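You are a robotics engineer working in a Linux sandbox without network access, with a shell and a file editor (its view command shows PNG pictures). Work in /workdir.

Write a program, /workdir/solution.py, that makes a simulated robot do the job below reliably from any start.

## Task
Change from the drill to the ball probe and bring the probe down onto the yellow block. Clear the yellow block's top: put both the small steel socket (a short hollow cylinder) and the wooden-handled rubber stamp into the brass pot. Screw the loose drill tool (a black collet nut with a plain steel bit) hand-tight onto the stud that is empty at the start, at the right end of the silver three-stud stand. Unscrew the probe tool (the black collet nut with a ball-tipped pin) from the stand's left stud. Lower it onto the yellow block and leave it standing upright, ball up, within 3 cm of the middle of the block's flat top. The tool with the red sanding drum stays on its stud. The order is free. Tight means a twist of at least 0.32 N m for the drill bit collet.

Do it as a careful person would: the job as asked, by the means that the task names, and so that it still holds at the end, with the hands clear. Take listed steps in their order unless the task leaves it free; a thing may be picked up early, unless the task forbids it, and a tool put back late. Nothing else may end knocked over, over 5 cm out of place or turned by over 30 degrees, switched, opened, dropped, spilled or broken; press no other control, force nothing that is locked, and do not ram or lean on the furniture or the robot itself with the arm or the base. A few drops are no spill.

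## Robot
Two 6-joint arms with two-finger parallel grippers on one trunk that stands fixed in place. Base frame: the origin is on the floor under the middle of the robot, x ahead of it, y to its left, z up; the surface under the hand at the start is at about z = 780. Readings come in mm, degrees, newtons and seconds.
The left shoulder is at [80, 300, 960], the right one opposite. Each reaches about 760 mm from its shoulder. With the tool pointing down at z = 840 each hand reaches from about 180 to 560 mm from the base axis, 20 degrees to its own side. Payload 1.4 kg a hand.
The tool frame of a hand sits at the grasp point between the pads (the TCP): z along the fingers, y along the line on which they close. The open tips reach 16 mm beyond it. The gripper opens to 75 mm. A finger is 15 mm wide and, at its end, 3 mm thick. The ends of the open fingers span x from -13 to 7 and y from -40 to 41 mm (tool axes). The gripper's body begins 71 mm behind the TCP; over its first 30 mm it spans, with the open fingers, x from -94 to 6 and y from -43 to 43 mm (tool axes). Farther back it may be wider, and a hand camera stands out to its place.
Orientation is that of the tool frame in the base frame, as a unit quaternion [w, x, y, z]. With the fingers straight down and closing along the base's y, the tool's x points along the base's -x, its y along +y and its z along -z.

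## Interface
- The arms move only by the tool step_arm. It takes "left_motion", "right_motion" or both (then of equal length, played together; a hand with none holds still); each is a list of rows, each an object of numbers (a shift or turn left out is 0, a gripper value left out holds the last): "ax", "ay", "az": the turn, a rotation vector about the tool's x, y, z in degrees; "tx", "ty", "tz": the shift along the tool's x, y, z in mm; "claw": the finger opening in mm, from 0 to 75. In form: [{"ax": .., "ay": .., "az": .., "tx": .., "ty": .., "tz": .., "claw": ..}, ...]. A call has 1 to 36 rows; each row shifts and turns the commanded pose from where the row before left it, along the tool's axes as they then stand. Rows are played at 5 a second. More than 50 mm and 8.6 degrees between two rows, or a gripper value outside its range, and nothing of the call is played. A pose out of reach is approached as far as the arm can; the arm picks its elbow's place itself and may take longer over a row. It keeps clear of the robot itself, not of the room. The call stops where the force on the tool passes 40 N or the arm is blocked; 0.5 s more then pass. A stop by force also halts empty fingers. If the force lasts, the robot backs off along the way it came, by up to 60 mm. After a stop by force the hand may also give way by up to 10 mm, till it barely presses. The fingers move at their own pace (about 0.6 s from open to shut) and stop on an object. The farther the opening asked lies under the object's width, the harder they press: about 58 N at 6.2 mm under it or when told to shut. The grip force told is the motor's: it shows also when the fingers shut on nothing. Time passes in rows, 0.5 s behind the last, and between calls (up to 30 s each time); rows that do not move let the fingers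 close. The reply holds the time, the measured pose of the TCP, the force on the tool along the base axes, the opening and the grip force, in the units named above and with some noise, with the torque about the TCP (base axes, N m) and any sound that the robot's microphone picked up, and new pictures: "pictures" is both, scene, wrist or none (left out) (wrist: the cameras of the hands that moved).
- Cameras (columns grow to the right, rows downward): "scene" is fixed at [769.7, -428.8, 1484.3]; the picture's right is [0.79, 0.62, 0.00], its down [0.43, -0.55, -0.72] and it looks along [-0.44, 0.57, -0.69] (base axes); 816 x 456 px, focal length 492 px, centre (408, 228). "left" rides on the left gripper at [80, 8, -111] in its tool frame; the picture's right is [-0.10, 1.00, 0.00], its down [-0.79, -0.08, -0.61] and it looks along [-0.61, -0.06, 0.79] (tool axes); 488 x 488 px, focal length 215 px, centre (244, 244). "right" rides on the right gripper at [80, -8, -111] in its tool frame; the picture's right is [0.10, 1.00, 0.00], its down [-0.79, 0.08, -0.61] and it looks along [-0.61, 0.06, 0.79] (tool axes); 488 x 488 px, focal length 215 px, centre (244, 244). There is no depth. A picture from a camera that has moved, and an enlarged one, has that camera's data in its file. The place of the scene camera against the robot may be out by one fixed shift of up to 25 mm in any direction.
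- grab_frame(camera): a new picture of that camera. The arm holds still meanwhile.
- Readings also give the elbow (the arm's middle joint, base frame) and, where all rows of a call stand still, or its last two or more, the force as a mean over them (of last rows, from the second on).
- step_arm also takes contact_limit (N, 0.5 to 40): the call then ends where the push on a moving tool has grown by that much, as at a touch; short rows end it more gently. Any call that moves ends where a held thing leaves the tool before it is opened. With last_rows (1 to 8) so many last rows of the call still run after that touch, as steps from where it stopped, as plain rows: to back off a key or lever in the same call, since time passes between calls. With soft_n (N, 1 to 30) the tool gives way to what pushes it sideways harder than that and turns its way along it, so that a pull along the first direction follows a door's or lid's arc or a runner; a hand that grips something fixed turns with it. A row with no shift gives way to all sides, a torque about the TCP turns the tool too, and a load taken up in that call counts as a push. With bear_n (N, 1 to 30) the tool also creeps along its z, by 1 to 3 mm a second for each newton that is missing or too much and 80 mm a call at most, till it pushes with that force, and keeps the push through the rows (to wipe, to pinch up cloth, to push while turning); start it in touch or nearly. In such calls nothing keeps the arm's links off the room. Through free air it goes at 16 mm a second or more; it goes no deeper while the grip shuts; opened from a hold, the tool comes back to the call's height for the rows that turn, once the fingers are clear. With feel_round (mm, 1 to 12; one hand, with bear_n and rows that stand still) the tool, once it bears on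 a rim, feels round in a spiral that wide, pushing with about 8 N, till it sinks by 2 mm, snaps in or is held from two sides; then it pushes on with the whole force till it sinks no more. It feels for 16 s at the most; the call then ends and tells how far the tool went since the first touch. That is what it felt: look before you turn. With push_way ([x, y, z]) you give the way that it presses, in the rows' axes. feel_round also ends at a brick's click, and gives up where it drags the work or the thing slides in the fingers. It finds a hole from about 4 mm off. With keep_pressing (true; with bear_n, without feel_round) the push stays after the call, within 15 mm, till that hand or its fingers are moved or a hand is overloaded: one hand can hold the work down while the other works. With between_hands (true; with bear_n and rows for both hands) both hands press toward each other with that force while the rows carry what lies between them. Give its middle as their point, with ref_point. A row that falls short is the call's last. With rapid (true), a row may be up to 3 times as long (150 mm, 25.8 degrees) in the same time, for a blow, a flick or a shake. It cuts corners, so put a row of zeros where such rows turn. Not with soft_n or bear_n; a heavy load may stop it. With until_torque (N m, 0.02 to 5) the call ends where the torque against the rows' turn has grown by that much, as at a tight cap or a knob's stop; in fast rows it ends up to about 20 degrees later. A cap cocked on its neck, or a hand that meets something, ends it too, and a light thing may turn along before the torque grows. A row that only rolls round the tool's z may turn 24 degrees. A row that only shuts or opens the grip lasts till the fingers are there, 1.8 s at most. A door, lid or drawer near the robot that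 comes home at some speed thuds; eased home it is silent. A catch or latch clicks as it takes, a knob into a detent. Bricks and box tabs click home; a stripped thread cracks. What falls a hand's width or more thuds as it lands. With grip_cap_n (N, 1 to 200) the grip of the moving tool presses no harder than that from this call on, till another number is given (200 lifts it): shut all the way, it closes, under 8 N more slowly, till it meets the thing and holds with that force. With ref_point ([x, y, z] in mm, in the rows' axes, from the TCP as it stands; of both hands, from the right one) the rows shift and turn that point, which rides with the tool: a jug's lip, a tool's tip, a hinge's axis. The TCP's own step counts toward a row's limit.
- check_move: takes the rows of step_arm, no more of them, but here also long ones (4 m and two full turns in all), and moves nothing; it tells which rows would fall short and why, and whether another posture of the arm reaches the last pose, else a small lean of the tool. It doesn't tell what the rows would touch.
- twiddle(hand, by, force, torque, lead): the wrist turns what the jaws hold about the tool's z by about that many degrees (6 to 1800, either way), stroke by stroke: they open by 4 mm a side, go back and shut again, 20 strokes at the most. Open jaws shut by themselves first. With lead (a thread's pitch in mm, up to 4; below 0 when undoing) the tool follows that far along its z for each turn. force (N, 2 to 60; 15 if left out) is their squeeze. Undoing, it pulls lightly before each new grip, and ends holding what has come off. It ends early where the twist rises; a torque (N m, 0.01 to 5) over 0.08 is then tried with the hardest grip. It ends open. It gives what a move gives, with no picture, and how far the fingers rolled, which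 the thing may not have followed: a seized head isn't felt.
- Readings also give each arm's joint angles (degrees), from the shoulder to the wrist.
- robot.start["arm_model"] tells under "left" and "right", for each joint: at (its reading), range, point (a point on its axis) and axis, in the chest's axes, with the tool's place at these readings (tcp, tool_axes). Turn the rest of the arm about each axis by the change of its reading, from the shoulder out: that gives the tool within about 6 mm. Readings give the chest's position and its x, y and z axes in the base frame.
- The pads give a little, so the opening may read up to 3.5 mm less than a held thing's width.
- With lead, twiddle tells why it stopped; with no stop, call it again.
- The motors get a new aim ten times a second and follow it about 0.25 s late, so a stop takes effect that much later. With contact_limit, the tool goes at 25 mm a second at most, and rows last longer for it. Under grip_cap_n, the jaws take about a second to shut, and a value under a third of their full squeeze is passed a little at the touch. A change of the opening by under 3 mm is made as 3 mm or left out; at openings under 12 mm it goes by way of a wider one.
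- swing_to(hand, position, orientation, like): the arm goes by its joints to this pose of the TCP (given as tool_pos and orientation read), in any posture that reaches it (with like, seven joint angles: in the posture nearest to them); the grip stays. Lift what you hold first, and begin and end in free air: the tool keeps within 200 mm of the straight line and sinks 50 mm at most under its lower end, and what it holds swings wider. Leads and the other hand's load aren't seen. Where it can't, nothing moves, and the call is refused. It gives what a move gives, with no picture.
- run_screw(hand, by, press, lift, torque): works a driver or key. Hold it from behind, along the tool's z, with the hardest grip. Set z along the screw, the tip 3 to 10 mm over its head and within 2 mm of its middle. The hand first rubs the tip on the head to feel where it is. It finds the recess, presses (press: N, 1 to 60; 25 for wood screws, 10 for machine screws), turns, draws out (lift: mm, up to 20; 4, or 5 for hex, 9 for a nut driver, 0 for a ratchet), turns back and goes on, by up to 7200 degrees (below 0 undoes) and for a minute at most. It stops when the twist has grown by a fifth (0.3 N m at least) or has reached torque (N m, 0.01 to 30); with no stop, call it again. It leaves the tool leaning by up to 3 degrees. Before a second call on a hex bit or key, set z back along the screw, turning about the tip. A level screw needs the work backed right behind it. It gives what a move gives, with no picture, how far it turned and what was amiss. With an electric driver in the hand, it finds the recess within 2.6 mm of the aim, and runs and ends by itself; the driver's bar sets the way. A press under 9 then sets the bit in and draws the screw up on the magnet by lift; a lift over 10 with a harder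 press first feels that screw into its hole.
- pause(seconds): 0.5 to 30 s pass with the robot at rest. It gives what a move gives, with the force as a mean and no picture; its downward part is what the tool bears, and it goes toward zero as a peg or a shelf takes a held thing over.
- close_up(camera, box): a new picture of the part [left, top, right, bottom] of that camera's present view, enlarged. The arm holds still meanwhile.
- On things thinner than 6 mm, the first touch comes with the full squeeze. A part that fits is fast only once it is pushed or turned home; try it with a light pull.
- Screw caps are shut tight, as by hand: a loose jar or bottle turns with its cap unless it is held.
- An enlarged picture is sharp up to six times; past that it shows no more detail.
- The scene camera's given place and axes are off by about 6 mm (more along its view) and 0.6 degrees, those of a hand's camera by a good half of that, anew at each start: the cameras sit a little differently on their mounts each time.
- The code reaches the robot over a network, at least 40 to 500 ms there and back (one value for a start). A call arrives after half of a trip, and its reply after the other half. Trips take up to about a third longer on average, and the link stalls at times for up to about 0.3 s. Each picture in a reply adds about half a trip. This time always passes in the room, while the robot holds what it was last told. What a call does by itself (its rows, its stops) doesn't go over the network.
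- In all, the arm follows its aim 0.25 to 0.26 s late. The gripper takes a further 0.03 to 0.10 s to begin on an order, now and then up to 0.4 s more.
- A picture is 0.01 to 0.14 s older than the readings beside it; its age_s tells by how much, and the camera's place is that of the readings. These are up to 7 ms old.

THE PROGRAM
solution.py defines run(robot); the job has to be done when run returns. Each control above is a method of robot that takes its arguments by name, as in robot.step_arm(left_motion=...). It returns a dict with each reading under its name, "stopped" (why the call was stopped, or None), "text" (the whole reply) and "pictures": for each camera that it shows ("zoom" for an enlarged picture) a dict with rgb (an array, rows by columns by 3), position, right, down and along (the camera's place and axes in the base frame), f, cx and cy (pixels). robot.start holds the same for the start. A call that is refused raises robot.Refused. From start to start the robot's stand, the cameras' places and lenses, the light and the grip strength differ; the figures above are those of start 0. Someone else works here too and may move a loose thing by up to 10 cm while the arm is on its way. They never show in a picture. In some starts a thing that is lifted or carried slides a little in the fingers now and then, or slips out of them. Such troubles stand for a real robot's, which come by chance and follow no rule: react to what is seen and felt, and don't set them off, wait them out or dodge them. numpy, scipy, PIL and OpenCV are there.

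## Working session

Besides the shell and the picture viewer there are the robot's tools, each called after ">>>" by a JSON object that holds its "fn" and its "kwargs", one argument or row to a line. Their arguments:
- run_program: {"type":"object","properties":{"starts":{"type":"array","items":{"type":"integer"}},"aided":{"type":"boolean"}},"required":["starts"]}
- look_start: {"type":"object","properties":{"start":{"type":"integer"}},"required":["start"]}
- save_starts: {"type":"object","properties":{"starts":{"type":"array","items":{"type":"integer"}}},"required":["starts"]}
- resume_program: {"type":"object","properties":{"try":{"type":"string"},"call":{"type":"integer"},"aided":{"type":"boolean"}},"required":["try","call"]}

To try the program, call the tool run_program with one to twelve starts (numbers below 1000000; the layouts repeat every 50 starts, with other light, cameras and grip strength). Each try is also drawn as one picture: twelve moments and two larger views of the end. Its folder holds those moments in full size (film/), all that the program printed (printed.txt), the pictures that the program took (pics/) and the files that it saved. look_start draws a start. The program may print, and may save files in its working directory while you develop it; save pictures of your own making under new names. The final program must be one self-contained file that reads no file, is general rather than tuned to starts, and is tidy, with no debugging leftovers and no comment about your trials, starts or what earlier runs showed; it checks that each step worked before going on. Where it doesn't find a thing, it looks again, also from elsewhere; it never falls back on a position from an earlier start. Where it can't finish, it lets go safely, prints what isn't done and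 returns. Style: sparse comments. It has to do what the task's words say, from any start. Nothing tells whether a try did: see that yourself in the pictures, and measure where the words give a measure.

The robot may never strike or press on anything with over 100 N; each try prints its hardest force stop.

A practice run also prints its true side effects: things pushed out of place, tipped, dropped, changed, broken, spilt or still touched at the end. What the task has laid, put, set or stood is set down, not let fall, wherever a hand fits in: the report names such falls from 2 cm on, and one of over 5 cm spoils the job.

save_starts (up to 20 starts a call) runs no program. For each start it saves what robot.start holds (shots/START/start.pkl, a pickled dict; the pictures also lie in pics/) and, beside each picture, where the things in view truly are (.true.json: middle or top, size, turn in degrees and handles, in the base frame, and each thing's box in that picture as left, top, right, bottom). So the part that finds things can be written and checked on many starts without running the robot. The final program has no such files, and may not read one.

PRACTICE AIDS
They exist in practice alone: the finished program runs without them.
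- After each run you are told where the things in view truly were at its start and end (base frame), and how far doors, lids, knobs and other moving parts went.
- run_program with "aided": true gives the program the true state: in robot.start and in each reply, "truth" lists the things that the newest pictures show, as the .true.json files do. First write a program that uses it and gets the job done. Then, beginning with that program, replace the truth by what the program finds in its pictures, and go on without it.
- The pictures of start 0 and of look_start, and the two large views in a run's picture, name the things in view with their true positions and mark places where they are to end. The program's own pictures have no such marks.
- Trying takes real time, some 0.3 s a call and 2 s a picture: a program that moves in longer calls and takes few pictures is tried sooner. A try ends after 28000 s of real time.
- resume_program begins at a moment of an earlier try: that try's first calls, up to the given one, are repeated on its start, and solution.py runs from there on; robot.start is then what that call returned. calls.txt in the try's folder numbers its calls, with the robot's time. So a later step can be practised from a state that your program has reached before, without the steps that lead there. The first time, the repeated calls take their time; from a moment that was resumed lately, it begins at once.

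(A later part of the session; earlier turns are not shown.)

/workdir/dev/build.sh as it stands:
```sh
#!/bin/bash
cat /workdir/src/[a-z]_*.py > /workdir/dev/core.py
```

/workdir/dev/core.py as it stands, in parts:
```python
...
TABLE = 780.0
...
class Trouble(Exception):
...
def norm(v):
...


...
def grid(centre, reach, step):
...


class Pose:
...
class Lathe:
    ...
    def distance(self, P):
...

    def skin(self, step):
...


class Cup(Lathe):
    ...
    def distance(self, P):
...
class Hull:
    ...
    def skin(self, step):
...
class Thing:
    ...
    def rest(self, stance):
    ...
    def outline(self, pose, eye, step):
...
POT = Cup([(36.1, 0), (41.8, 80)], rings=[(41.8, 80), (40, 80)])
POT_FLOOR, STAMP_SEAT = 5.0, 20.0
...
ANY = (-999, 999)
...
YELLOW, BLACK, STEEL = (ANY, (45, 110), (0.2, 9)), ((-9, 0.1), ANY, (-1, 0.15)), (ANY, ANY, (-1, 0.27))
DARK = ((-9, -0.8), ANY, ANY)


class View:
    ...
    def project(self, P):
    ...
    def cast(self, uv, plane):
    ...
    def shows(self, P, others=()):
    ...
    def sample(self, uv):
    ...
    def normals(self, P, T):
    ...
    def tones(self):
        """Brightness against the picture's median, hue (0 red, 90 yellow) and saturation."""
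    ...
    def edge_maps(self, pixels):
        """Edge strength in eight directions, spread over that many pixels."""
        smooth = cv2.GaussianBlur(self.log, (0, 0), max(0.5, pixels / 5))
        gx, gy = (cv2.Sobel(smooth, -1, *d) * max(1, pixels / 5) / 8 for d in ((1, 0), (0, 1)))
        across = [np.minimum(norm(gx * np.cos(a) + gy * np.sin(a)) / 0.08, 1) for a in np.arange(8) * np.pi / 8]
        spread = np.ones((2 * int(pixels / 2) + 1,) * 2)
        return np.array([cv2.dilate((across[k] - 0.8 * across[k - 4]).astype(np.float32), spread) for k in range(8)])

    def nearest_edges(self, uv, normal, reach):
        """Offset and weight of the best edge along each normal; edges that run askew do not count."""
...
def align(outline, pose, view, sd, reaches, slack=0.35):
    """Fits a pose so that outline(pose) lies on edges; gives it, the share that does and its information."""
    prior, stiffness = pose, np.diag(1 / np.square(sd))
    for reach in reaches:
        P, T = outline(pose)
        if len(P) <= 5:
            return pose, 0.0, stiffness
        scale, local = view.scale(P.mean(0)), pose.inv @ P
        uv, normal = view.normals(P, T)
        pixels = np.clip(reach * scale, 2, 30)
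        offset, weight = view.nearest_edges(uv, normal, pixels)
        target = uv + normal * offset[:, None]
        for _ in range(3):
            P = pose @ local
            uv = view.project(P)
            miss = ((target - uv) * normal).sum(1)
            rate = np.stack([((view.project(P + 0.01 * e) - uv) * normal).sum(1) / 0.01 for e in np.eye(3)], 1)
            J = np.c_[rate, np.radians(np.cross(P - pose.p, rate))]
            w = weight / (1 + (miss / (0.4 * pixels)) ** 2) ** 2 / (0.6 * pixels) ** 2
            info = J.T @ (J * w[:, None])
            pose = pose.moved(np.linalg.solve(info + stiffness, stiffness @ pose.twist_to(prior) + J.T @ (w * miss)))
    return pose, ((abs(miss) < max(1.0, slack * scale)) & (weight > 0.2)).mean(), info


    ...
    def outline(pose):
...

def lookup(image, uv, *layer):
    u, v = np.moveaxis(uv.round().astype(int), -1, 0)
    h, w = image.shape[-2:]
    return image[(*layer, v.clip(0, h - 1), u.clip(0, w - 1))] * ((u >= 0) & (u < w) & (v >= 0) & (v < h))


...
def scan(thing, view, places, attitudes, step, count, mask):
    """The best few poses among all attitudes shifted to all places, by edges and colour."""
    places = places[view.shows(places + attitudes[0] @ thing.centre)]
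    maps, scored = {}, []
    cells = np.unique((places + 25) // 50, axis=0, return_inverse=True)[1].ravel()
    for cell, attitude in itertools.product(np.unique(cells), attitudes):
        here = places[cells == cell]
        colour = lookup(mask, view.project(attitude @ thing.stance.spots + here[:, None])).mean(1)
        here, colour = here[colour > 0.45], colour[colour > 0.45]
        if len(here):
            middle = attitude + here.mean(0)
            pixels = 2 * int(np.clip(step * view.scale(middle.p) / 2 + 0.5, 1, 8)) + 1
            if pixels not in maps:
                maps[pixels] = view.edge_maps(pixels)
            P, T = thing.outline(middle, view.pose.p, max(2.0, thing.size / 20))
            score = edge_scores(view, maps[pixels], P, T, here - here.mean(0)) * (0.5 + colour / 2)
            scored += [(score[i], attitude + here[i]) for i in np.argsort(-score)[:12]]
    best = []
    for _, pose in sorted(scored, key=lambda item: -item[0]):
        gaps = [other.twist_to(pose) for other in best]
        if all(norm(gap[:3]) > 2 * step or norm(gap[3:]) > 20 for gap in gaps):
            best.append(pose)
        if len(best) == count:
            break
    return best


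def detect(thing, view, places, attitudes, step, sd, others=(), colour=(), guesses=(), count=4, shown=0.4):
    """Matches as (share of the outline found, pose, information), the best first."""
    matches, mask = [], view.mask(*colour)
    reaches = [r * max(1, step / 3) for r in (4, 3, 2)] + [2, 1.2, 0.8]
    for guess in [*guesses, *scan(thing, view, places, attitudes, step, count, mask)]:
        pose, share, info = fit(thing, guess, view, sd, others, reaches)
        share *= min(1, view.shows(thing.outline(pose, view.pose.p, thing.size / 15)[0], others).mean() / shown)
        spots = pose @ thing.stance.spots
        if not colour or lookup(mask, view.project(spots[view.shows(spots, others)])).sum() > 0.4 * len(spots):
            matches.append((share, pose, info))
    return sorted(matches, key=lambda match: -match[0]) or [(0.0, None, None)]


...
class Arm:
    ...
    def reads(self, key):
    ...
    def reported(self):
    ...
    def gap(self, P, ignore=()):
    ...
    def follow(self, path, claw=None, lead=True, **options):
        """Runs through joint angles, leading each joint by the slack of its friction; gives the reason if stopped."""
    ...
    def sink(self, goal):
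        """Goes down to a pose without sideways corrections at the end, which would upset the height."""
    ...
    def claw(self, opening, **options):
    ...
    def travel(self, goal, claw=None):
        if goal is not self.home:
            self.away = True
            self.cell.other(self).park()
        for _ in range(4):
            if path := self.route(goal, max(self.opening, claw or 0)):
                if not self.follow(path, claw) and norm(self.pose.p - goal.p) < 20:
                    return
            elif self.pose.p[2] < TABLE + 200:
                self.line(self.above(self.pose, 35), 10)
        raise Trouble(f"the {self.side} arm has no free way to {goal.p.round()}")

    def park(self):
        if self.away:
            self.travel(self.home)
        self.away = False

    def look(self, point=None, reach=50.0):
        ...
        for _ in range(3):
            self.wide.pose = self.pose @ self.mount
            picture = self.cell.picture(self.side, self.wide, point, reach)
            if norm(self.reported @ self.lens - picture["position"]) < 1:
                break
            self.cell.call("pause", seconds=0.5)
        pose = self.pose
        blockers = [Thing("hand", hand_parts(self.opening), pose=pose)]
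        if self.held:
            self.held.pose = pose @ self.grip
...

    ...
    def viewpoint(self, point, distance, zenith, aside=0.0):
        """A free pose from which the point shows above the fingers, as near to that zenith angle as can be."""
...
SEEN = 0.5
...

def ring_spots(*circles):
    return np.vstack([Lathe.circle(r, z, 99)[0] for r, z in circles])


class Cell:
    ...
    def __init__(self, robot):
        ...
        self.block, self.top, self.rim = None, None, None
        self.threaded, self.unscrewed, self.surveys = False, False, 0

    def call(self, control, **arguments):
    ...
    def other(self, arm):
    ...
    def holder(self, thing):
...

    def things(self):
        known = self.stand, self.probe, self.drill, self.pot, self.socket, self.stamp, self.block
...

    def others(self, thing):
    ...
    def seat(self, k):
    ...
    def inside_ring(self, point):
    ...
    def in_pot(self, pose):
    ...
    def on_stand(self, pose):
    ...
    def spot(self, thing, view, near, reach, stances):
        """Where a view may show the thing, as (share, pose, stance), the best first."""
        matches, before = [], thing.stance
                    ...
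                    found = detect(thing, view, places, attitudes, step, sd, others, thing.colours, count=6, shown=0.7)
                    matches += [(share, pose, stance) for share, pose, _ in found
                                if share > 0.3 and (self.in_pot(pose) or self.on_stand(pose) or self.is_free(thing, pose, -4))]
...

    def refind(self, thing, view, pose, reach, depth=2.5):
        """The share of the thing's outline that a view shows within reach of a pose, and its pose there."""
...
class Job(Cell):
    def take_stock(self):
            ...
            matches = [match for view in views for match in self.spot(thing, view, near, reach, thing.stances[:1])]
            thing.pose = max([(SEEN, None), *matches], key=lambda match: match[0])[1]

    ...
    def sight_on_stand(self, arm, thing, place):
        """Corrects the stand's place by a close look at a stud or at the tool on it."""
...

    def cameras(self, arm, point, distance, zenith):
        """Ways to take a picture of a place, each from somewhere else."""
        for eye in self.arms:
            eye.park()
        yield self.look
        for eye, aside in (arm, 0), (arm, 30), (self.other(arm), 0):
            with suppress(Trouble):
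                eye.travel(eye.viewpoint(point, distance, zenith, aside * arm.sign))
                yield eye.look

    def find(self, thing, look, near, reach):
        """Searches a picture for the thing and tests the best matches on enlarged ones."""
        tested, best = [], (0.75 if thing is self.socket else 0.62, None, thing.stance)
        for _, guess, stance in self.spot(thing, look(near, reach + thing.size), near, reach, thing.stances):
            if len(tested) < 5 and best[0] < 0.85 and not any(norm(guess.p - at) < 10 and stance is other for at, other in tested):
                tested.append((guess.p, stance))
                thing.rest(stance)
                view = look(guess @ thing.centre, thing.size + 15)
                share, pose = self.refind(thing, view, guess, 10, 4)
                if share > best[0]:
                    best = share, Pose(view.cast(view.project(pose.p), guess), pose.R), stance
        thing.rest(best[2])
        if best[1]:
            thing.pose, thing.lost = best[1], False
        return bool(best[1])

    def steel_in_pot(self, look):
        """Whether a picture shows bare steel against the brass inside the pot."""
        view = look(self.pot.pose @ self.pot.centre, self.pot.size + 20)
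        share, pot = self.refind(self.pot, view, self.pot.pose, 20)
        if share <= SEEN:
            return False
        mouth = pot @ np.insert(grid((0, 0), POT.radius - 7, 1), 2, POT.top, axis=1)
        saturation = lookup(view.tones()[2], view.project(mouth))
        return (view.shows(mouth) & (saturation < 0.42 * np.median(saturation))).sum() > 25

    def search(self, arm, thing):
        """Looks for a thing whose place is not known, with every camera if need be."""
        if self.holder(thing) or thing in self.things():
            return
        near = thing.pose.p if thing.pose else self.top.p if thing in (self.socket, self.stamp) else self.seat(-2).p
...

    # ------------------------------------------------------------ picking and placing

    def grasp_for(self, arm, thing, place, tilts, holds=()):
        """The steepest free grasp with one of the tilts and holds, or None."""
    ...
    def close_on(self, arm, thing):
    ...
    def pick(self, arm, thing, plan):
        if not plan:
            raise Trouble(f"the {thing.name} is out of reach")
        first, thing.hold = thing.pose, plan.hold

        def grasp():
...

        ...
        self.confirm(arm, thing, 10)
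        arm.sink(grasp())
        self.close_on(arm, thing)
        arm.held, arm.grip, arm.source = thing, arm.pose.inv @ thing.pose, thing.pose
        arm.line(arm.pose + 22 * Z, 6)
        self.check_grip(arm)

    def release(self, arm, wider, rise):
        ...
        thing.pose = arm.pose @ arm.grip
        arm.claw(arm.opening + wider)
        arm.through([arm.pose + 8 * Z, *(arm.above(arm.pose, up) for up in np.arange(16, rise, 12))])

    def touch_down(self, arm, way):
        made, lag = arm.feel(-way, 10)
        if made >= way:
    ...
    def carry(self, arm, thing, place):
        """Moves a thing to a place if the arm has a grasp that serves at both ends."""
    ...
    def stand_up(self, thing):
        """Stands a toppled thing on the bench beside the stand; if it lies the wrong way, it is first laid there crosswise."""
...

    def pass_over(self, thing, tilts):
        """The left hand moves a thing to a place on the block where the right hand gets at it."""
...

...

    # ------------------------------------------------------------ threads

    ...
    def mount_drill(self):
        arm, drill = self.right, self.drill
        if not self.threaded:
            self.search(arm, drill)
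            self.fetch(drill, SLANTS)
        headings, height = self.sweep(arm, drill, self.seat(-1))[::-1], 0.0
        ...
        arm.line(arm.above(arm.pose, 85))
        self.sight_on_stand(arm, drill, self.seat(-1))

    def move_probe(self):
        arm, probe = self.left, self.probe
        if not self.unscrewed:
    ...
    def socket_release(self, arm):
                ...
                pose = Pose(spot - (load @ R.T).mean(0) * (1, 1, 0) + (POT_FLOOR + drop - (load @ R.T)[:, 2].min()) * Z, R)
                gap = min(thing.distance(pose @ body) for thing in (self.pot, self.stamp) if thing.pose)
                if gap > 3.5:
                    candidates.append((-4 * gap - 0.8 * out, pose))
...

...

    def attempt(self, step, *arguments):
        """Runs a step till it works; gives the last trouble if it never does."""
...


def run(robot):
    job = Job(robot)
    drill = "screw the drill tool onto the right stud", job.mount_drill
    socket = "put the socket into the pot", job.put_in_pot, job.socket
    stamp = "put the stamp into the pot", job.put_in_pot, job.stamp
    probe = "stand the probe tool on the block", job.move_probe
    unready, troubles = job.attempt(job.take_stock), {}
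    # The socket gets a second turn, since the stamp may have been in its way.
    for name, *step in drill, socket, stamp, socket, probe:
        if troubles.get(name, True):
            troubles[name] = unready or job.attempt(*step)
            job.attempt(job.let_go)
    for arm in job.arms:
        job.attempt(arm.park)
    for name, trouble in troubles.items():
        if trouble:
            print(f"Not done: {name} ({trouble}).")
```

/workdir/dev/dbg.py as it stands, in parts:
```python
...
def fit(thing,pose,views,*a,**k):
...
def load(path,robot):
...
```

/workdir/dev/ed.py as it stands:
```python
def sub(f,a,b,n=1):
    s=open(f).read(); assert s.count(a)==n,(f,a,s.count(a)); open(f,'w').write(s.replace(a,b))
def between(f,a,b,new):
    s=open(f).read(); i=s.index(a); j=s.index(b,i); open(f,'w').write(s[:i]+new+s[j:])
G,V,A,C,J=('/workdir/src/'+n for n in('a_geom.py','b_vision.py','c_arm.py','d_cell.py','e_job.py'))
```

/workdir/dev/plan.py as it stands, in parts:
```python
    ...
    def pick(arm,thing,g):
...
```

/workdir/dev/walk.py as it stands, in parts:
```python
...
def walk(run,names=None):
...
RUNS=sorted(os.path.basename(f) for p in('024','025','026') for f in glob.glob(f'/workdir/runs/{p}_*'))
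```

```bash
cd /workdir/dev; pgrep -f t2.py; cat /tmp/ds0.txt /tmp/ds1.txt > /tmp/ds.txt; wc -l /tmp/ds.txt; grep -v "^02" /tmp/ds.txt | head; python3 - <<'E'
import numpy as np,collections
R=[l.split() for l in open('/tmp/ds.txt') if l.startswith('02')]
g=collections.defaultdict(list)
for r in R: g[r[2],r[3],'search' in r[8]].append((float(r[5]),float(r[6]),float(r[7])))
for k,v in sorted(g.items()):
    v=np.array(v); print(k,len(v),'share',np.percentile(v[:,0],[0,5,50]).round(2),'dir',np.percentile(v[:,2],[0,2,5,20,50]).round(2))
print()
for r in R:
    if 'search' not in r[8] and float(r[7])<.4: print(*r)
print()
for r in R:
    if 'search' in r[8] and r[2]=='socket' and float(r[5])>.6: print(*r)
E
```

```text
853 /tmp/ds.txt
('brass_pot', '1', False) 161 share [0.72 0.86 0.98] dir [0.34 0.47 0.51 0.64 0.92]
('brass_pot', '1', True) 52 share [0.63 0.83 0.99] dir [0.51 0.65 0.76 0.97 0.99]
('drill_tool', '0', False) 11 share [0.62 0.63 0.73] dir [0.58 0.58 0.58 0.6  0.69]
('drill_tool', '0', True) 6 share [0.51 0.51 0.55] dir [0.37 0.38 0.39 0.46 0.48]
('drill_tool', '1', False) 103 share [0.78 0.81 0.91] dir [0.68 0.7  0.74 0.82 0.87]
('drill_tool', '1', True) 12 share [0.52 0.54 0.91] dir [0.36 0.36 0.37 0.72 0.89]
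('probe_tool', '0', True) 8 share [0.52 0.52 0.62] dir [0.4  0.4  0.41 0.44 0.54]
('probe_tool', '1', False) 95 share [0.69 0.76 0.88] dir [0.35 0.6  0.64 0.77 0.84]
('probe_tool', '1', True) 5 share [0.6  0.62 0.85] dir [0.4  0.41 0.43 0.51 0.77]
('socket', '0', False) 17 share [0.65 0.65 0.76] dir [0.18 0.19 0.2  0.26 0.71]
('socket', '0', True) 42 share [0.5  0.5  0.62] dir [0.03 0.03 0.06 0.2  0.42]
('socket', '1', False) 119 share [0.69 0.8  0.89] dir [0.14 0.68 0.72 0.79 0.83]
('socket', '1', True) 17 share [0.5  0.53 0.72] dir [0.1  0.14 0.2  0.39 0.68]
('stamp', '0', False) 2 share [0.79 0.79 0.83] dir [0.64 0.64 0.65 0.67 0.72]
('stamp', '0', True) 21 share [0.5  0.5  0.58] dir [0.13 0.13 0.14 0.38 0.49]
('stamp', '1', False) 93 share [0.83 0.85 0.9 ] dir [0.68 0.72 0.75 0.78 0.81]
('stamp', '1', True) 59 share [0.5  0.5  0.74] dir [0.25 0.3  0.31 0.47 0.65]
('stud', '1', False) 30 share [0.78 0.81 0.89] dir [0.51 0.52 0.53 0.58 0.63]

024_start15 31 socket 1 left 0.91 0.30 0.14 pick_socket_25_25
025_start2 72 probe_tool 1 left 0.87 0.55 0.35 grip_on_stud_probe_tool_1_-89.00251198938469
026_start28 47 brass_pot 1 right 0.98 0.75 0.34 stamp_release
026_start34 75 socket 0 right 0.65 0.65 0.18 pick_socket
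026_start34 76 socket 0 right 0.69 0.67 0.24 pick_socket
026_start34 77 socket 0 right 0.65 0.68 0.32 pick_socket
026_start34 78 socket 0 right 0.66 0.68 0.21 pick_socket
026_start34 79 socket 0 right 0.69 0.68 0.20 pick_socket
026_start34 80 socket 0 right 0.67 0.65 0.37 pick_socket
026_start34 81 socket 0 right 0.68 0.70 0.33 pick_socket

025_start0 46 socket 0 scene 0.67 0.64 0.61 search_socket
025_start0 47 socket 0 scene 0.90 0.89 0.85 search_socket
025_start3 42 socket 1 scene 0.65 0.65 0.57 search_socket
025_start3 45 socket 1 scene 0.70 0.70 0.60 search_socket
025_start3 46 socket 0 scene 0.75 0.73 0.58 search_socket
025_start5 75 socket 1 scene 0.76 0.76 0.70 search_socket
025_start5 77 socket 0 scene 0.84 0.84 0.71 search_socket
025_start5 79 socket 1 scene 0.73 0.71 0.68 search_socket
025_start5 84 socket 1 right 0.63 0.64 0.58 search_socket
025_start5 86 socket 0 right 0.71 0.71 0.66 search_socket
025_start5 87 socket 0 right 0.75 0.66 0.56 search_socket
025_start5 88 socket 1 right 0.79 0.79 0.70 search_socket
026_start26 34 socket 1 scene 0.74 0.79 0.72 search_socket
026_start26 36 socket 0 scene 0.82 0.82 0.69 search_socket
026_start26 37 socket 0 scene 0.91 0.90 0.86 search_socket
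024_start12 61 socket 0 right 0.63 0.64 0.26 search_socket
024_start12 68 socket 0 left 0.65 0.65 0.46 search_socket
024_start20 36 socket 1 right 0.88 0.88 0.85 search_socket
024_start24 75 socket 0 right 0.61 0.61 0.06 search_socket
025_start2 48 socket 0 right 0.95 0.98 0.97 search_socket
025_start4 45 socket 0 scene 0.90 0.88 0.85 search_socket
025_start4 46 socket 0 scene 0.97 0.98 0.96 search_socket
025_start4 91 socket 0 left 0.79 0.72 0.61 search_socket
025_start6 44 socket 0 scene 0.71 0.71 0.60 search_socket
025_start6 45 socket 0 scene 0.94 0.93 0.89 search_socket
026_start28 34 socket 1 scene 0.82 0.79 0.75 search_socket
026_start28 37 socket 1 scene 0.81 0.80 0.73 search_socket
026_start28 80 socket 1 right 0.72 0.76 0.69 search_socket
026_start28 84 socket 1 right 0.89 0.90 0.90 search_socket
026_start34 50 socket 0 scene 0.61 0.59 0.26 search_socket
026_start34 52 socket 0 scene 0.67 0.67 0.41 search_socket
026_start34 56 socket 0 scene 0.64 0.65 0.36 search_socket
026_start34 68 socket 0 right 0.62 0.68 0.18 search_socket
026_start34 70 socket 0 right 0.62 0.64 0.28 search_socket
026_start34 73 socket 0 right 0.75 0.78 0.50 search_socket
```

```bash
cd /workdir/dev; cat > t2.py <<'E'
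from walk import *
def dirshare(thing,pose,view,others):
    pose=core.fit(thing,pose,view,[1,1,.3,.3,.3,.3],others,(1.2,.8))[0]
    step = max(1.0, 2 / view.scale(pose @ thing.centre), thing.size / 60)
    P,T=thing.outline(pose,view.pose.p,step); seen=view.shows(P,others); P,T=P[seen],T[seen]
    if len(P)<6: return [0]*5
    scale=view.scale(P.mean(0)); uv,nrm=view.normals(P,T); off,w=view.nearest_edges(uv,nrm,np.clip(.8*scale,2,30))
    a=np.arange(8)*np.pi/8; W=(nrm@np.array([np.cos(a),np.sin(a)]))**4; near=(abs(off)<max(1,max(.35,thing.size/90)*scale))
    return [(near&(w>.2)).mean()]+[(((near&(w>k))@W)/W.sum(0)).min() for k in(.2,.3,.4,.55)]
for run in RUNS[int(sys.argv[1])::2]:
    for d in walk(run):
        if d['share']<.5: continue
        j,t=d['job'],d['thing']; others=[o for o in j.others(t) if o is not j.stand or not j.on_stand(d['pose'])]
        r=dirshare(t,d['pose'],d['view'],others)
        print(run,d['N'],t.name.replace(' ','_'),int(t.standing),d['cam'],'%.2f'%d['share'],*['%.2f'%x for x in r],d['ctx'].split('|')[-1].replace(' ','_'),flush=True)
E
python3 t2.py 0 > /tmp/ds0.txt 2>&1 & python3 t2.py 1 > /tmp/ds1.txt 2>&1; wait; cat /tmp/ds0.txt /tmp/ds1.txt > /tmp/ds.txt; python3 - <<'E'
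import numpy as np,collections
R=[l.split() for l in open('/tmp/ds.txt') if l.startswith('02')]
g=collections.defaultdict(list)
for r in R:
    if r[0]!='026_start34' or r[3]=='1': g[r[2],r[3],'search' in r[-1]].append([float(x) for x in r[5:11]])
for k,v in sorted(g.items()):
    v=np.array(v)
    if not k[2]: print(k,len(v),*[np.percentile(v[:,i],[0,3,50]).round(2) for i in range(1,6)])
print()
for r in R:
    if r[2]=='socket' and float(r[5])>.6 and ('search' in r[-1] or r[3]=='0'): print(*r)
E
```

```text
('brass_pot', '1', False) 161 [0.67 0.72 0.95] [0.34 0.48 0.91] [0.34 0.44 0.91] [0.34 0.41 0.91] [0.33 0.41 0.9 ]
('drill_tool', '0', False) 11 [0.63 0.63 0.75] [0.54 0.56 0.67] [0.53 0.54 0.67] [0.53 0.54 0.61] [0.52 0.52 0.56]
('drill_tool', '1', False) 103 [0.78 0.81 0.91] [0.7  0.75 0.88] [0.7  0.75 0.87] [0.68 0.74 0.86] [0.65 0.7  0.84]
('probe_tool', '1', False) 95 [0.57 0.77 0.89] [0.4  0.69 0.85] [0.36 0.69 0.85] [0.36 0.66 0.85] [0.34 0.63 0.84]
('socket', '0', False) 10 [0.75 0.75 0.86] [0.73 0.73 0.84] [0.7  0.71 0.84] [0.7  0.71 0.8 ] [0.67 0.68 0.78]
('socket', '1', False) 119 [0.73 0.77 0.89] [0.61 0.7  0.83] [0.61 0.7  0.82] [0.61 0.68 0.81] [0.58 0.62 0.77]
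('stamp', '0', False) 2 [0.77 0.77 0.82] [0.63 0.63 0.71] [0.62 0.62 0.69] [0.6  0.6  0.68] [0.59 0.6  0.68]
('stamp', '1', False) 93 [0.82 0.83 0.89] [0.69 0.73 0.81] [0.68 0.72 0.8 ] [0.66 0.7  0.8 ] [0.64 0.67 0.79]
('stud', '1', False) 30 [0.65 0.66 0.77] [0.48 0.51 0.66] [0.36 0.38 0.52] [0.32 0.32 0.4 ] [0.22 0.22 0.3 ]

025_start0 46 socket 0 scene 0.67 0.64 0.61 0.61 0.61 0.61 search_socket
025_start0 47 socket 0 scene 0.90 0.89 0.84 0.84 0.83 0.76 search_socket
025_start0 48 socket 0 left 0.85 0.87 0.84 0.84 0.79 0.77 pick_socket
025_start0 49 socket 0 left 0.89 0.88 0.86 0.84 0.81 0.80 pick_socket
025_start0 52 socket 0 left 0.86 0.83 0.77 0.77 0.77 0.77 release_16_37.900000000000006
025_start0 53 socket 0 right 0.91 0.91 0.89 0.85 0.85 0.83 pick_socket
025_start0 54 socket 0 right 0.86 0.86 0.84 0.84 0.84 0.82 pick_socket
025_start3 42 socket 1 scene 0.65 0.64 0.56 0.56 0.54 0.52 search_socket
025_start3 45 socket 1 scene 0.70 0.70 0.59 0.53 0.50 0.42 search_socket
025_start3 46 socket 0 scene 0.75 0.73 0.58 0.52 0.51 0.44 search_socket
025_start5 75 socket 1 scene 0.76 0.75 0.69 0.69 0.68 0.68 search_socket
025_start5 77 socket 0 scene 0.84 0.85 0.75 0.75 0.75 0.75 search_socket
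025_start5 79 socket 1 scene 0.73 0.71 0.67 0.65 0.64 0.56 search_socket
025_start5 84 socket 1 right 0.63 0.64 0.56 0.56 0.56 0.55 search_socket
025_start5 86 socket 0 right 0.71 0.70 0.64 0.64 0.60 0.56 search_socket
025_start5 87 socket 0 right 0.75 0.70 0.63 0.61 0.57 0.52 search_socket
025_start5 88 socket 1 right 0.79 0.78 0.68 0.67 0.64 0.57 search_socket
026_start26 34 socket 1 scene 0.74 0.76 0.68 0.68 0.68 0.68 search_socket
026_start26 36 socket 0 scene 0.82 0.83 0.70 0.70 0.70 0.66 search_socket
026_start26 37 socket 0 scene 0.91 0.90 0.86 0.85 0.84 0.82 search_socket
024_start12 61 socket 0 right 0.63 0.62 0.17 0.04 0.04 0.01 search_socket
024_start12 68 socket 0 left 0.65 0.67 0.46 0.31 0.31 0.25 search_socket
024_start20 36 socket 1 right 0.88 0.88 0.85 0.85 0.85 0.84 search_socket
024_start24 75 socket 0 right 0.61 0.60 0.06 0.00 0.00 0.00 search_socket
025_start2 48 socket 0 right 0.95 0.97 0.97 0.92 0.90 0.87 search_socket
025_start4 45 socket 0 scene 0.90 0.90 0.86 0.86 0.86 0.85 search_socket
025_start4 46 socket 0 scene 0.97 0.98 0.96 0.96 0.93 0.92 search_socket
025_start4 47 socket 0 left 0.76 0.75 0.73 0.70 0.70 0.67 pick_socket
025_start4 48 socket 0 left 0.76 0.76 0.73 0.73 0.73 0.72 pick_socket
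025_start4 50 socket 0 left 0.84 0.83 0.76 0.74 0.72 0.70 release_16_37.900000000000006
025_start4 51 socket 0 right 0.94 0.95 0.93 0.93 0.91 0.85 pick_socket
025_start4 52 socket 0 right 0.91 0.91 0.89 0.89 0.87 0.87 pick_socket
025_start4 91 socket 0 left 0.79 0.74 0.48 0.48 0.48 0.48 search_socket
025_start6 44 socket 0 scene 0.71 0.71 0.60 0.60 0.60 0.60 search_socket
025_start6 45 socket 0 scene 0.94 0.93 0.89 0.89 0.88 0.78 search_socket
026_start28 34 socket 1 scene 0.82 0.81 0.75 0.75 0.72 0.72 search_socket
026_start28 37 socket 1 scene 0.81 0.81 0.76 0.76 0.76 0.75 search_socket
026_start28 80 socket 1 right 0.72 0.75 0.67 0.67 0.67 0.67 search_socket
026_start28 84 socket 1 right 0.89 0.89 0.83 0.83 0.83 0.83 search_socket
026_start34 50 socket 0 scene 0.61 0.61 0.26 0.23 0.20 0.16 search_socket
026_start34 52 socket 0 scene 0.67 0.67 0.41 0.39 0.33 0.23 search_socket
026_start34 56 socket 0 scene 0.64 0.63 0.33 0.29 0.22 0.06 search_socket
026_start34 68 socket 0 right 0.62 0.68 0.18 0.15 0.15 0.03 search_socket
026_start34 70 socket 0 right 0.62 0.65 0.28 0.24 0.19 0.05 search_socket
026_start34 73 socket 0 right 0.75 0.75 0.42 0.27 0.13 0.04 search_socket
026_start34 75 socket 0 right 0.65 0.65 0.18 0.07 0.05 0.00 pick_socket
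026_start34 76 socket 0 right 0.69 0.65 0.19 0.10 0.02 0.02 pick_socket
026_start34 77 socket 0 right 0.65 0.68 0.32 0.04 0.01 0.01 pick_socket
026_start34 78 socket 0 right 0.66 0.68 0.20 0.11 0.03 0.00 pick_socket
026_start34 79 socket 0 right 0.69 0.69 0.24 0.08 0.04 0.01 pick_socket
026_start34 80 socket 0 right 0.67 0.64 0.35 0.26 0.06 0.01 pick_socket
026_start34 81 socket 0 right 0.68 0.69 0.30 0.12 0.01 0.01 pick_socket
```

```bash
cd /workdir/dev; cat > t3.py <<'E'
from walk import *
for run in [r for r in RUNS if r[:3]!='025'][int(sys.argv[1])::2]:
    released=False
    for d in walk(run,['brass pot']):
        j,v,pot=d['job'],d['view'],d['pose']
        if d['share']<.5: continue
        released|='release 5' in d['ctx']
        if 'stamp' in d['ctx'].split('put_in_pot')[-1]: continue
        cells=grid((0,0),POT.radius-7,1)
        mouth=pot@np.insert(cells,2,POT.top,axis=1); seen=v.shows(mouth)
        for sh in np.array([(4,0,0),(-4,0,0),(0,4,0),(0,-4,0)]): seen&=v.shows(mouth+sh)
        if seen.sum()<300: continue
        uv=v.project(mouth); sat=lookup(v.tones()[2],uv); ratio=np.sort(sat[seen])[25]/np.median(sat[seen])
        sc=v.scale(pot@(80*Z)); sm=cv2.GaussianBlur(v.log,(0,0),max(.5,.4*sc)); gx,gy=(cv2.Sobel(sm,-1,*dd)/8*sc for dd in((1,0),(0,1)))
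        g=lookup(np.hypot(norm(gx),norm(gy)),uv)
        floor=pot.inv@v.cast(uv,pot+POT_FLOOR*Z); off=abs(norm(floor[:,:2])-35)>7
        print(run,d['N'],d['cam'],'POS' if released else 'neg',seen.sum(),'sat %.2f'%ratio,'edge %.3f %.3f'%(np.sort(g[seen&off])[-25],np.median(g[seen])),d['ctx'].split('|')[-1],flush=True)
E
python3 t3.py 0 > /tmp/ds0.txt 2>&1 & python3 t3.py 1 > /tmp/ds1.txt 2>&1; wait; cat /tmp/ds0.txt /tmp/ds1.txt | sort -k4,4 -k3,3 -k7,7 | cut -c1-75 | awk '{printf "%s %s %s %s %s %s %s | ", substr($1,3,1) substr($1,10),$2,substr($3,1,1),$4,$7,$9,$10; if(NR%4==0) print ""}'
```

```text
424 61 l POS 0.78 0.069 0.026 | 634 47 l POS 0.83 0.077 0.030 | 412 40 l POS 0.84 0.064 0.023 | 425 51 r POS 0.14 0.604 0.038 | 
422 43 r POS 0.15 0.505 0.029 | 629 43 r POS 0.15 0.676 0.053 | 415 41 r POS 0.16 0.570 0.039 | 629 45 r POS 0.16 0.666 0.053 | 
415 43 r POS 0.17 0.803 0.035 | 636 45 r POS 0.17 0.685 0.039 | 632 38 r POS 0.18 0.168 0.049 | 636 43 r POS 0.21 0.716 0.038 | 
638 43 r POS 0.22 0.856 0.049 | 411 43 r POS 0.23 0.835 0.044 | 421 43 r POS 0.23 0.801 0.032 | 628 79 r POS 0.23 1.313 0.043 | 
635 45 r POS 0.23 0.851 0.029 | 628 78 r POS 0.27 1.034 0.040 | 422 41 r POS 0.30 0.393 0.032 | 427 44 r POS 0.31 0.843 0.055 | 
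43 49 r POS 0.33 0.834 0.028 | 43 51 r POS 0.37 1.020 0.034 | 634 43 r POS 0.37 0.862 0.048 | 427 42 r POS 0.39 0.724 0.053 | 
633 43 r POS 0.39 0.770 0.053 | 630 43 r POS 0.41 0.732 0.054 | 634 45 r POS 0.42 0.792 0.049 | 426 41 r POS 0.44 0.770 0.039 | 
423 44 r POS 0.47 0.773 0.062 | 424 59 r POS 0.47 0.833 0.038 | 424 57 r POS 0.49 0.671 0.040 | 637 43 r POS 0.54 0.547 0.048 | 
420 43 r POS 0.65 0.206 0.037 | 424 60 r POS 0.67 0.582 0.032 | 411 41 r POS 0.68 0.200 0.045 | 634 46 r POS 0.68 0.605 0.043 | 
421 41 r POS 0.70 0.484 0.029 | 412 36 r POS 0.75 0.091 0.032 | 412 38 r POS 0.75 0.089 0.030 | 412 39 r POS 0.75 0.081 0.030 | 
631 43 r POS 0.77 0.198 0.045 | 635 43 r POS 0.81 0.286 0.027 | 637 44 s POS 0.02 1.233 0.041 | 632 39 s POS 0.03 0.993 0.039 | 
420 44 s POS 0.07 1.463 0.033 | 631 44 s POS 0.07 1.290 0.037 | 426 42 s POS 0.11 1.194 0.053 | 630 44 s POS 0.11 0.451 0.033 | 
423 45 s POS 0.16 0.451 0.033 | 425 52 s POS 0.17 1.006 0.034 | 633 44 s POS 0.21 0.190 0.041 | 638 44 s POS 0.26 0.175 0.030 | 
629 44 s POS 0.60 0.077 0.032 | 634 44 s POS 0.63 0.138 0.053 | 635 44 s POS 0.63 0.103 0.033 | 427 43 s POS 0.65 0.087 0.034 | 
636 44 s POS 0.65 0.316 0.036 | 421 42 s POS 0.66 0.093 0.028 | 411 42 s POS 0.67 0.131 0.049 | 422 42 s POS 0.68 0.134 0.054 | 
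412 37 s POS 0.69 0.081 0.034 | 415 42 s POS 0.70 0.110 0.043 | 424 58 s POS 0.73 0.096 0.032 | 43 50 s POS 0.74 0.081 0.031 | 
420 42 r neg 0.13 1.309 0.043 | 415 40 r neg 0.14 0.624 0.037 | 425 50 r neg 0.14 1.279 0.044 | 632 37 r neg 0.15 1.720 0.054 | 
427 41 r neg 0.17 1.691 0.063 | 630 41 r neg 0.17 0.641 0.055 | 411 40 r neg 0.21 1.620 0.084 | 629 42 r neg 0.28 0.593 0.055 | 
630 42 r neg 0.28 0.501 0.050 | 633 42 r neg 0.42 0.559 0.054 | 424 56 r neg 0.45 0.493 0.038 | 638 42 r neg 0.45 0.464 0.054 | 
636 42 r neg 0.51 0.335 0.039 | 636 41 r neg 0.52 0.096 0.039 | 425 49 r neg 0.58 0.099 0.039 | 420 41 r neg 0.59 0.139 0.043 | 
632 36 r neg 0.60 0.132 0.050 | 628 75 r neg 0.61 1.026 0.058 | 635 42 r neg 0.62 1.637 0.037 | 427 40 r neg 0.63 0.145 0.057 | 
415 39 r neg 0.64 0.102 0.035 | 634 41 r neg 0.64 0.127 0.049 | 412 34 r neg 0.65 0.090 0.032 | 422 40 r neg 0.66 0.612 0.034 | 
634 42 r neg 0.66 0.365 0.049 | 412 35 r neg 0.67 0.168 0.035 | 629 41 r neg 0.68 0.137 0.053 | 423 42 r neg 0.69 0.153 0.061 | 
633 41 r neg 0.69 0.139 0.055 | 422 39 r neg 0.70 0.093 0.033 | 421 39 r neg 0.71 0.077 0.033 | 424 55 r neg 0.72 0.094 0.035 | 
426 39 r neg 0.72 0.099 0.040 | 423 43 r neg 0.73 0.157 0.060 | 43 47 r neg 0.76 0.079 0.028 | 638 41 r neg 0.76 0.129 0.047 | 
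637 41 r neg 0.78 0.136 0.049 | 422 33 r neg 0.79 0.222 0.020 | 631 42 r neg 0.79 1.590 0.048 | 637 42 r neg 0.79 0.218 0.051 | 
426 40 r neg 0.82 0.824 0.044 | 43 48 r neg 0.82 0.131 0.039 | 628 76 r neg 0.82 0.938 0.058 | 631 41 r neg 0.82 0.115 0.046 | 
422 34 r neg 0.83 0.068 0.027 | 635 41 r neg 0.83 1.257 0.036 | 421 40 r neg 0.84 1.352 0.040 | 425 38 r neg 0.84 0.072 0.028 | 
411 39 r neg 0.85 1.766 0.049 | 425 37 r neg 0.85 0.409 0.020 | 
```

```bash
cd /workdir/dev; cat > t4.py <<'E'
import pickle,numpy as np,sys
from scipy.spatial.transform import Rotation
np.set_printoptions(precision=1,suppress=True,linewidth=200)
start,calls=pickle.load(open('/workdir/runs/026_start28/calls.pkl','rb')); rd=dict(start)
def lens(rd,s,p): return Rotation.from_quat(np.roll(rd[s+'_orientation'],-1)).inv().apply(np.array(p['position'])-rd[s+'_tool_pos'])
for s in('left','right'): print(s,lens(rd,s,start['pictures'][s]))
for i,(n,k,r) in enumerate(calls):
    rd.update(r)
    if n in('close_up','grab_frame') and k['camera']!='scene' and (i<30 or 185<i<240): p=list(r['pictures'].values())[0]; print(i+1,k['camera'],lens(rd,k['camera'],p),rd[k['camera']+'_tool_pos'],[x for x in r if 'tool_pos' in x],end=' | ' if i%2 else '\n')
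E
python3 t4.py; grep -c pause ../runs/026_*/log.txt
```

```text
left [  80.     7.4 -108.7]
right [  80.5   -8.  -110.4]
1 left [  80.     7.2 -108.7] [396.5, 300.0, 885.6] []
4 left [  80.5    6.9 -108.7] [419.3, 42.2, 1000.0] [] | 5 left [  80.5    6.6 -108.5] [419.3, 42.2, 1000.0] []
7 left [  81.5    7.4 -108.7] [385.0, 160.4, 945.7] []
9 left [  80.9    7.8 -108.9] [384.4, 160.6, 945.0] []
11 left [  80.8    7.8 -108.8] [384.3, 160.7, 944.9] []
13 left [  80.9    7.7 -109.2] [443.7, 166.3, 973.4] []
15 left [  81.1    7.8 -109. ] [443.8, 166.3, 973.6] []
17 left [  81.1    7.7 -109.1] [443.9, 166.3, 973.6] []
19 left [  81.1    7.8 -109. ] [443.9, 166.3, 973.7] []
21 left [  81.1    7.8 -108.9] [444.0, 166.3, 973.8] []
23 left [  81.2    7.7 -109. ] [444.1, 166.3, 973.8] []
26 right [  80.5   -8.  -110.4] [398.0, -299.5, 884.6] [] | 29 right [  80.2   -7.4 -110.5] [370.0, 51.6, 1018.1] []
189 left [  80.9    7.6 -108.9] [677.8, 161.8, 896.7] []
194 left [  81.5    8.2 -109.2] [676.3, 155.4, 868.9] [] | 196 left [  81.6    7.2 -109. ] [676.3, 155.8, 868.6] [] | 198 left [  81.6    7.2 -109. ] [676.3, 155.8, 868.7] [] | 204 left [  81.5    7.8 -108.9] [673.7, 156.5, 870.8] [] | 206 left [  81.7    7.1 -109. ] [674.1, 157.0, 871.7] [] | 208 left [  81.6    7.4 -109.1] [674.1, 157.0, 871.8] [] | 211 left [  81.6    8.1 -109. ] [567.5, 91.2, 883.0] []
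213 left [  81.5    8.3 -108.9] [567.1, 91.4, 881.5] []
215 left [  81.5    8.3 -108.9] [567.1, 91.4, 881.4] []
229 left [  81.3    8.4 -109. ] [564.9, 88.6, 872.1] []
231 left [  81.4    8.3 -108.9] [565.0, 88.6, 872.4] []
233 left [  81.5    8.1 -108.8] [565.1, 88.6, 872.6] []
237 right [  80.9   -7.1 -110.4] [572.4, 76.7, 905.1] []
239 right [  80.4   -7.2 -110.7] [572.0, 77.2, 905.1] []
../runs/026_start26/log.txt:35
../runs/026_start28/log.txt:41
../runs/026_start29/log.txt:22
../runs/026_start30/log.txt:31
../runs/026_start31/log.txt:50
../runs/026_start32/log.txt:28
../runs/026_start33/log.txt:38
../runs/026_start34/log.txt:49
../runs/026_start35/log.txt:59
../runs/026_start36/log.txt:41
../runs/026_start37/log.txt:25
../runs/026_start38/log.txt:10
```

```bash
cd /workdir/dev; cat > e1.py <<'E'
from ed import *
sub(V,'''    return pose, ((abs(miss) < max(1.0, slack * scale)) & (weight > 0.2)).mean(), info
''','''    near = abs(miss) < max(1.0, slack * scale)
    # Edges have to show in every direction, or a groove in the bench would pass for a lying part.
    facing = (normal @ [np.cos(WAYS), np.sin(WAYS)]) ** 4 + 1e-6
    weakest = ((near & (weight > 0.3)) @ facing / facing.sum(0)).min()
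    return pose, min((near & (weight > 0.2)).mean(), weakest + 0.25), info
''')
sub(V,'''DARK = ((-9, -0.8), ANY, ANY)
''','''DARK = ((-9, -0.8), ANY, ANY)
WAYS = np.arange(8) * np.pi / 8
''')
sub(V,"for a in np.arange(8) * np.pi / 8]","for a in WAYS]")
between(A,'''        for _ in range(3):
            self.wide.pose''','''        pose = self.pose
        blockers''','''        self.wide.pose = self.pose @ self.mount
        picture = self.cell.picture(self.side, self.wide, point, reach)
        if norm(self.reported @ self.lens - picture["position"]) > 1:
            self.cell.call("pause", seconds=0.7)
            picture = self.cell.picture(self.side, self.wide, point, reach)
            self.lens = self.reported.inv @ picture["position"]
''')
sub(A,'''                if not self.follow(path, claw) and norm(self.pose.p - goal.p) < 20:
                    return
''','''                if self.follow(path, claw):
                    raise Trouble(f"the {self.side} arm was stopped on its way")
                if norm(self.pose.p - goal.p) < 20:
                    return
''')
sub(C,"self.threaded, self.unscrewed, self.surveys = False, False, 0","self.threaded, self.mounted, self.unscrewed, self.surveys = False, False, False, 0")
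sub(C,'''def ring_spots(''','''class Match(NamedTuple):
    """The share of a thing's outline that a picture shows, and how the thing rests."""
    share: float
    pose: Pose
    stance: Stance


def best_first(matches):
    return sorted(matches, key=lambda match: -match[0])


def ring_spots(''')
sub(C,'''    def things(self):''','''    def park(self):
        for arm in self.arms:
            arm.park()

    def things(self):''')
sub(C,'''"""Where a view may show the thing, as (share, pose, stance), the best first."""''','''"""Where a view may show the thing, the best match first."""''')
sub(C,"matches += [(share, pose, stance) for","matches += [Match(share, pose, stance) for")
sub(C,"        return sorted(matches, key=lambda match: -match[0])\n","        return best_first(matches)\n")
sub(C,'''def best_first(matches):
    return sorted(matches, key=lambda match: -match[0])


''','')
sub(V,'''def lookup(image''','''def best_first(matches):
    return sorted(matches, key=lambda match: -match[0])


def lookup(image''')
sub(V,"for _, pose in sorted(scored, key=lambda item: -item[0]):","for _, pose in best_first(scored):")
sub(V,"return sorted(matches, key=lambda match: -match[0]) or","return best_first(matches) or")
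sub(J,"thing.pose = max([(SEEN, None), *matches], key=lambda match: match[0])[1]","thing.pose = best_first([(SEEN, None), *matches])[0][1]")
between(J,"    def cameras(self","    # ------------------------------------------------------------ picking",'''    def cameras(self, arm, point, distance, zenith):
        """Ways to take a picture of a place, each from somewhere else."""
        yield from [eye.look for eye in self.arms if norm(eye.pose.p - point) < 200]
        self.park()
        yield self.look
        for eye, aside in (arm, 0), (arm, 30), (self.other(arm), 0):
            with suppress(Trouble):
                eye.travel(eye.viewpoint(point, distance, zenith, aside * arm.sign))
                yield eye.look

    def examine(self, thing, look, guess):
        """Tests a match on an enlarged picture and refines it along the surface."""
        thing.rest(guess.stance)
        view = look(guess.pose @ thing.centre, thing.size + 15)
        share, pose = self.refind(thing, view, guess.pose, 12, 4)
        return Match(share, Pose(view.cast(view.project(pose.p), guess.pose), pose.R), guess.stance)

    def find(self, thing, look, near, reach):
        """Searches a picture for the thing; gives the matches that hold when enlarged."""
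        guesses = []
        for match in self.spot(thing, look(near, reach + thing.size), near, reach, thing.stances):
            if not any(norm(match.pose.p - guess.pose.p) < 10 and match.stance is guess.stance for guess in guesses):
                guesses.append(match)
        return [match for guess in guesses[:5] if (match := self.examine(thing, look, guess)).share > SEEN + 0.1]

    def locate(self, arm, thing, near):
        """A match on which two cameras agree, since from one side a standing thing may pass for a lying one; or None."""
        clues = []
        for k, look in enumerate(self.cameras(arm, near, 300, 30)):
            pairs = [(min(clue.share, match.share), match) for clue in clues for match in [self.examine(thing, look, clue)]]
            if match := best_first([(SEEN + 0.1, None), *pairs])[0][1]:
                return match
            clues = best_first(clues + self.find(thing, look, near, 130 + 40 * k))[:4]
            if clues and self.in_pot(clues[0].pose):
                return clues[0]
        return clues[0] if clues and clues[0].share > SEEN + 0.2 else None

    def steel_in_pot(self, look):
        """Whether a picture shows sharp edges inside the pot, whose bare brass has none but around its floor."""
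        view = look(self.pot.pose @ self.pot.centre, self.pot.size + 20)
        share, pot = self.refind(self.pot, view, self.pot.pose, 20)
        mouth = pot @ np.insert(grid((0, 0), POT.radius - 7, 1), 2, POT.top, axis=1)
        floor = pot.inv @ view.cast(view.project(mouth), pot + POT_FLOOR * Z)
        unhidden = np.all([view.shows(mouth + 4 * way) for way in (X, -X, Y, -Y)], axis=0)
        sides = [view.sample(view.project(mouth[None] + way / 2))[0] for way in (X, -X, Y, -Y)]
        sharp = np.hypot(norm(sides[0] - sides[1]), norm(sides[2] - sides[3])) > 0.35
        return share > SEEN and (sharp & unhidden & (abs(norm(floor[:, :2]) - POT.profile[0, 0]) > 8)).sum() > 25

    def search(self, arm, thing):
        """Looks for a thing whose place is not known, with every camera if need be."""
        if self.holder(thing) or thing in self.things():
            return
        near = thing.pose.p if thing.pose else self.top.p if thing in (self.socket, self.stamp) else self.seat(-2).p
        near = np.r_[near[:2], TABLE + 30]
        sunk = thing is self.socket and self.in_pot(Pose(near))
        seen = sunk and any(map(self.steel_in_pot, self.cameras(arm, near, 230, 4)))
        if not seen and (match := self.locate(arm, thing, near)):
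            thing.pose = match.pose
            thing.rest(match.stance)
        elif sunk:
            # No camera sees all of the pot's floor: a socket that left the fingers over the mouth and lies nowhere around is in.
            thing.pose = self.pot.pose + POT_FLOOR * Z
        else:
            raise Trouble(f"the {thing.name} was not found")
        thing.lost = False

''')
sub(J,'''        arm.sink(grasp())
        self.close_on(arm, thing)
        arm.held, arm.grip, arm.source = thing, arm.pose.inv @ thing.pose, thing.pose
''','''        arm.sink(grasp())
        thing.lost = True
        self.close_on(arm, thing)
        arm.held, arm.grip, arm.source, thing.lost = thing, arm.pose.inv @ thing.pose, thing.pose, False
''')
sub(J,'''        arm.claw(arm.opening + wider)
''','''        arm.claw(arm.opening + wider)
        for _ in range(4):
            if arm.reads("grasp_force") > 10:
                arm.claw(arm.opening + 6)
''')
between(J,"    def pass_over(self","    # ------------------------------------------------------------ threads",'''    def places_on_block(self, thing):
        foot = thing.skin[thing.skin[:, 2] < 5][:, :2].max()
        places = [self.top @ Pose((*xy, 0)) for xy in grid((0, 0), 140, 12)]
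        return [place for place in places if self.inside_ring(place.p) > max(foot - 8, 14)
                and self.left.gap(place.p + np.outer((10, 30), Z), [thing, self.block]) > min(foot + 10, 35)]

    def pass_over(self, thing, tilts):
        """The left hand moves a thing to a place on the block where the right hand gets at it, if it can."""
        places = sorted(self.places_on_block(thing), key=lambda place: norm(place.p - self.right.points[0]))[:30]
        return any(self.grasp_for(self.right, thing, place, tilts) and self.carry(self.left, thing, place) for place in places)

    def make_way(self, thing):
        """The left hand moves the stamp off to its side of the block if it stands close to the thing."""
        if thing is self.stamp or self.stamp not in self.others(thing) or norm(self.stamp.pose.p - thing.pose.p) > 90:
            return False
        places = [place for place in self.places_on_block(self.stamp) if norm(place.p - thing.pose.p) > 100]
        return any(self.carry(self.left, self.stamp, place) for place in sorted(places, key=lambda place: -place.p[1])[:20])

    def fetch(self, thing, tilts):
        """Gets a thing into the right hand at one of the tilts."""
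        if not thing.standing and thing is not self.socket:
            self.stand_up(thing)
        if self.right.held is thing:
            return
        for _ in range(3):
            if self.left.held is not thing and (plan := self.grasp_for(self.right, thing, thing.pose, tilts)):
                return self.pick(self.right, thing, plan)
            if not (self.pass_over(thing, tilts) or self.make_way(thing)):
                break
        raise Trouble(f"the {thing.name} is out of reach")

''')
sub(J,'''        if not plan:
            raise Trouble(f"the {thing.name} is out of reach")
        first''','''        first''')
sub(J,'''        arm, drill = self.right, self.drill
''','''        arm, drill = self.right, self.drill
        if self.mounted:
            return
''')
sub(J,'''        self.sight_on_stand(arm, drill, self.seat(-1))

''','''        self.sight_on_stand(arm, drill, self.seat(-1))
        self.mounted = True

''')
sub(J,'''                gap = min(thing.distance(pose @ body) for thing in (self.pot, self.stamp) if thing.pose)
''','''                gap = min(thing.distance(pose @ body) - 6 * (thing is self.stamp) for thing in (self.pot, self.stamp) if thing.pose)
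''')
sub(J,'''    def attempt(self''','''    def review(self):
        """With the hands clear, sees whether the stamp and the probe tool still are where they were left."""
        self.park()
        for thing in self.stamp, self.probe:
            if thing in self.things():
                thing.lost = self.examine(thing, self.look, Match(0, thing.pose, thing.stance)).share <= SEEN

    def attempt(self''')
s=open(J).read(); s=s[:s.index("def run(robot):")]+'''def run(robot):
    job = Job(robot)
    steps = {"screw the drill tool onto the right stud": [job.mount_drill],
             "put the socket into the pot": [job.put_in_pot, job.socket],
             "put the stamp into the pot": [job.put_in_pot, job.stamp],
             "stand the probe tool on the block": [job.move_probe]}
    unready, troubles = job.attempt(job.take_stock), {}
    # The second round takes up only what is left undone.
    for close in job.review, job.park:
        for name, step in steps.items():
            troubles[name] = unready or job.attempt(*step)
            job.attempt(job.let_go)
        job.attempt(close)
    for name, trouble in troubles.items():
        if trouble:
            print(f"Not done: {name} ({trouble}).")
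'''; open(J,'w').write(s)
E
python3 e1.py && ./build.sh && python3 plan.py | head -40
```

```text
(0, 0)
  pick drill tool right tilt 20 J3 87 Hold(height=13, width=41.5, ways=())
  sweep 120
  pick socket left tilt 25 J3 55 Hold(height=17, width=17.8, ways=())
  set [520.   38.2 830. ] lean 0 tilt 23 head -42 [ 30.2  50.3  61.2  46.   88.4 -11.8]
  pick socket right tilt 25 J3 50 Hold(height=17, width=17.8, ways=())
  release tilt 35 low 16 lean 10 J3 62 3.2s
  pick stamp right tilt 45 J3 53 Hold(height=62, width=31.5, ways=())
  release tilt 45 low 13 lean 0 J3 85 0.3s
  probe tilt 25 J3 49 sweep 120
  set [580. 110. 835.] lean 0 tilt 24 head -20 [21.5 56.9 49.1 50.4 94.  -0.3]
(100, 0)
  pick drill tool right tilt 25 J3 55 Hold(height=13, width=41.5, ways=())
  sweep 120
  pick socket left tilt 45 J3 49 Hold(height=17, width=17.8, ways=())
  set [620.   38.2 830. ] lean 0 tilt 42 head -61 [ 20.4  62.7  43.9  38.6  65.6 -33.6]
  pick socket right tilt 45 J3 49 Hold(height=17, width=17.8, ways=())
  release tilt 53 low 37 lean 8 J3 47 6.0s
  pick stamp left tilt 50 J3 43 Hold(height=62, width=31.5, ways=())
  set [632.   38.2 830. ] lean 0 tilt 47 head -49 [ 21.4  55.   53.4  27.3  72.2 -21. ]
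  pick stamp right tilt 55 J3 61 Hold(height=62, width=31.5, ways=())
  release tilt 55 low 13 lean 0 J3 61 1.6s
  probe tilt 50 J3 59 sweep 120
  set [680. 110. 835.] lean 0 tilt 49 head -17 [18.2 57.6 59.2 14.4 93.3 -2.2]
(50, -50)
  pick drill tool right tilt 20 J3 75 Hold(height=13, width=41.5, ways=())
  sweep 120
  pick socket left tilt 35 J3 42 Hold(height=17, width=17.8, ways=())
  set [570.  -11.8 830. ] lean 0 tilt 32 head -43 [ 31.2  60.   46.   41.8  85.9 -11.9]
  pick socket right tilt 30 J3 52 Hold(height=17, width=17.8, ways=())
  release tilt 38 low 19 lean 8 J3 49 3.5s
  pick stamp right tilt 50 J3 56 Hold(height=62, width=31.5, ways=())
  release tilt 50 low 13 lean 0 J3 80 0.3s
  probe tilt 40 J3 50 sweep 120
  set [630.  60. 835.] lean 0 tilt 39 head -23 [24.  58.9 50.8 31.9 93.6 -1.4]
(50, 50)
  pick drill tool right tilt 20 J3 57 Hold(height=13, width=41.5, ways=())
  sweep 120
  pick socket left tilt 30 J3 47 Hold(height=17, width=17.8, ways=())
  set [570.   88.2 830. ] lean 0 tilt 27 head -47 [ 21.6  52.1  58.9  43.1  81.2 -23.6]
```

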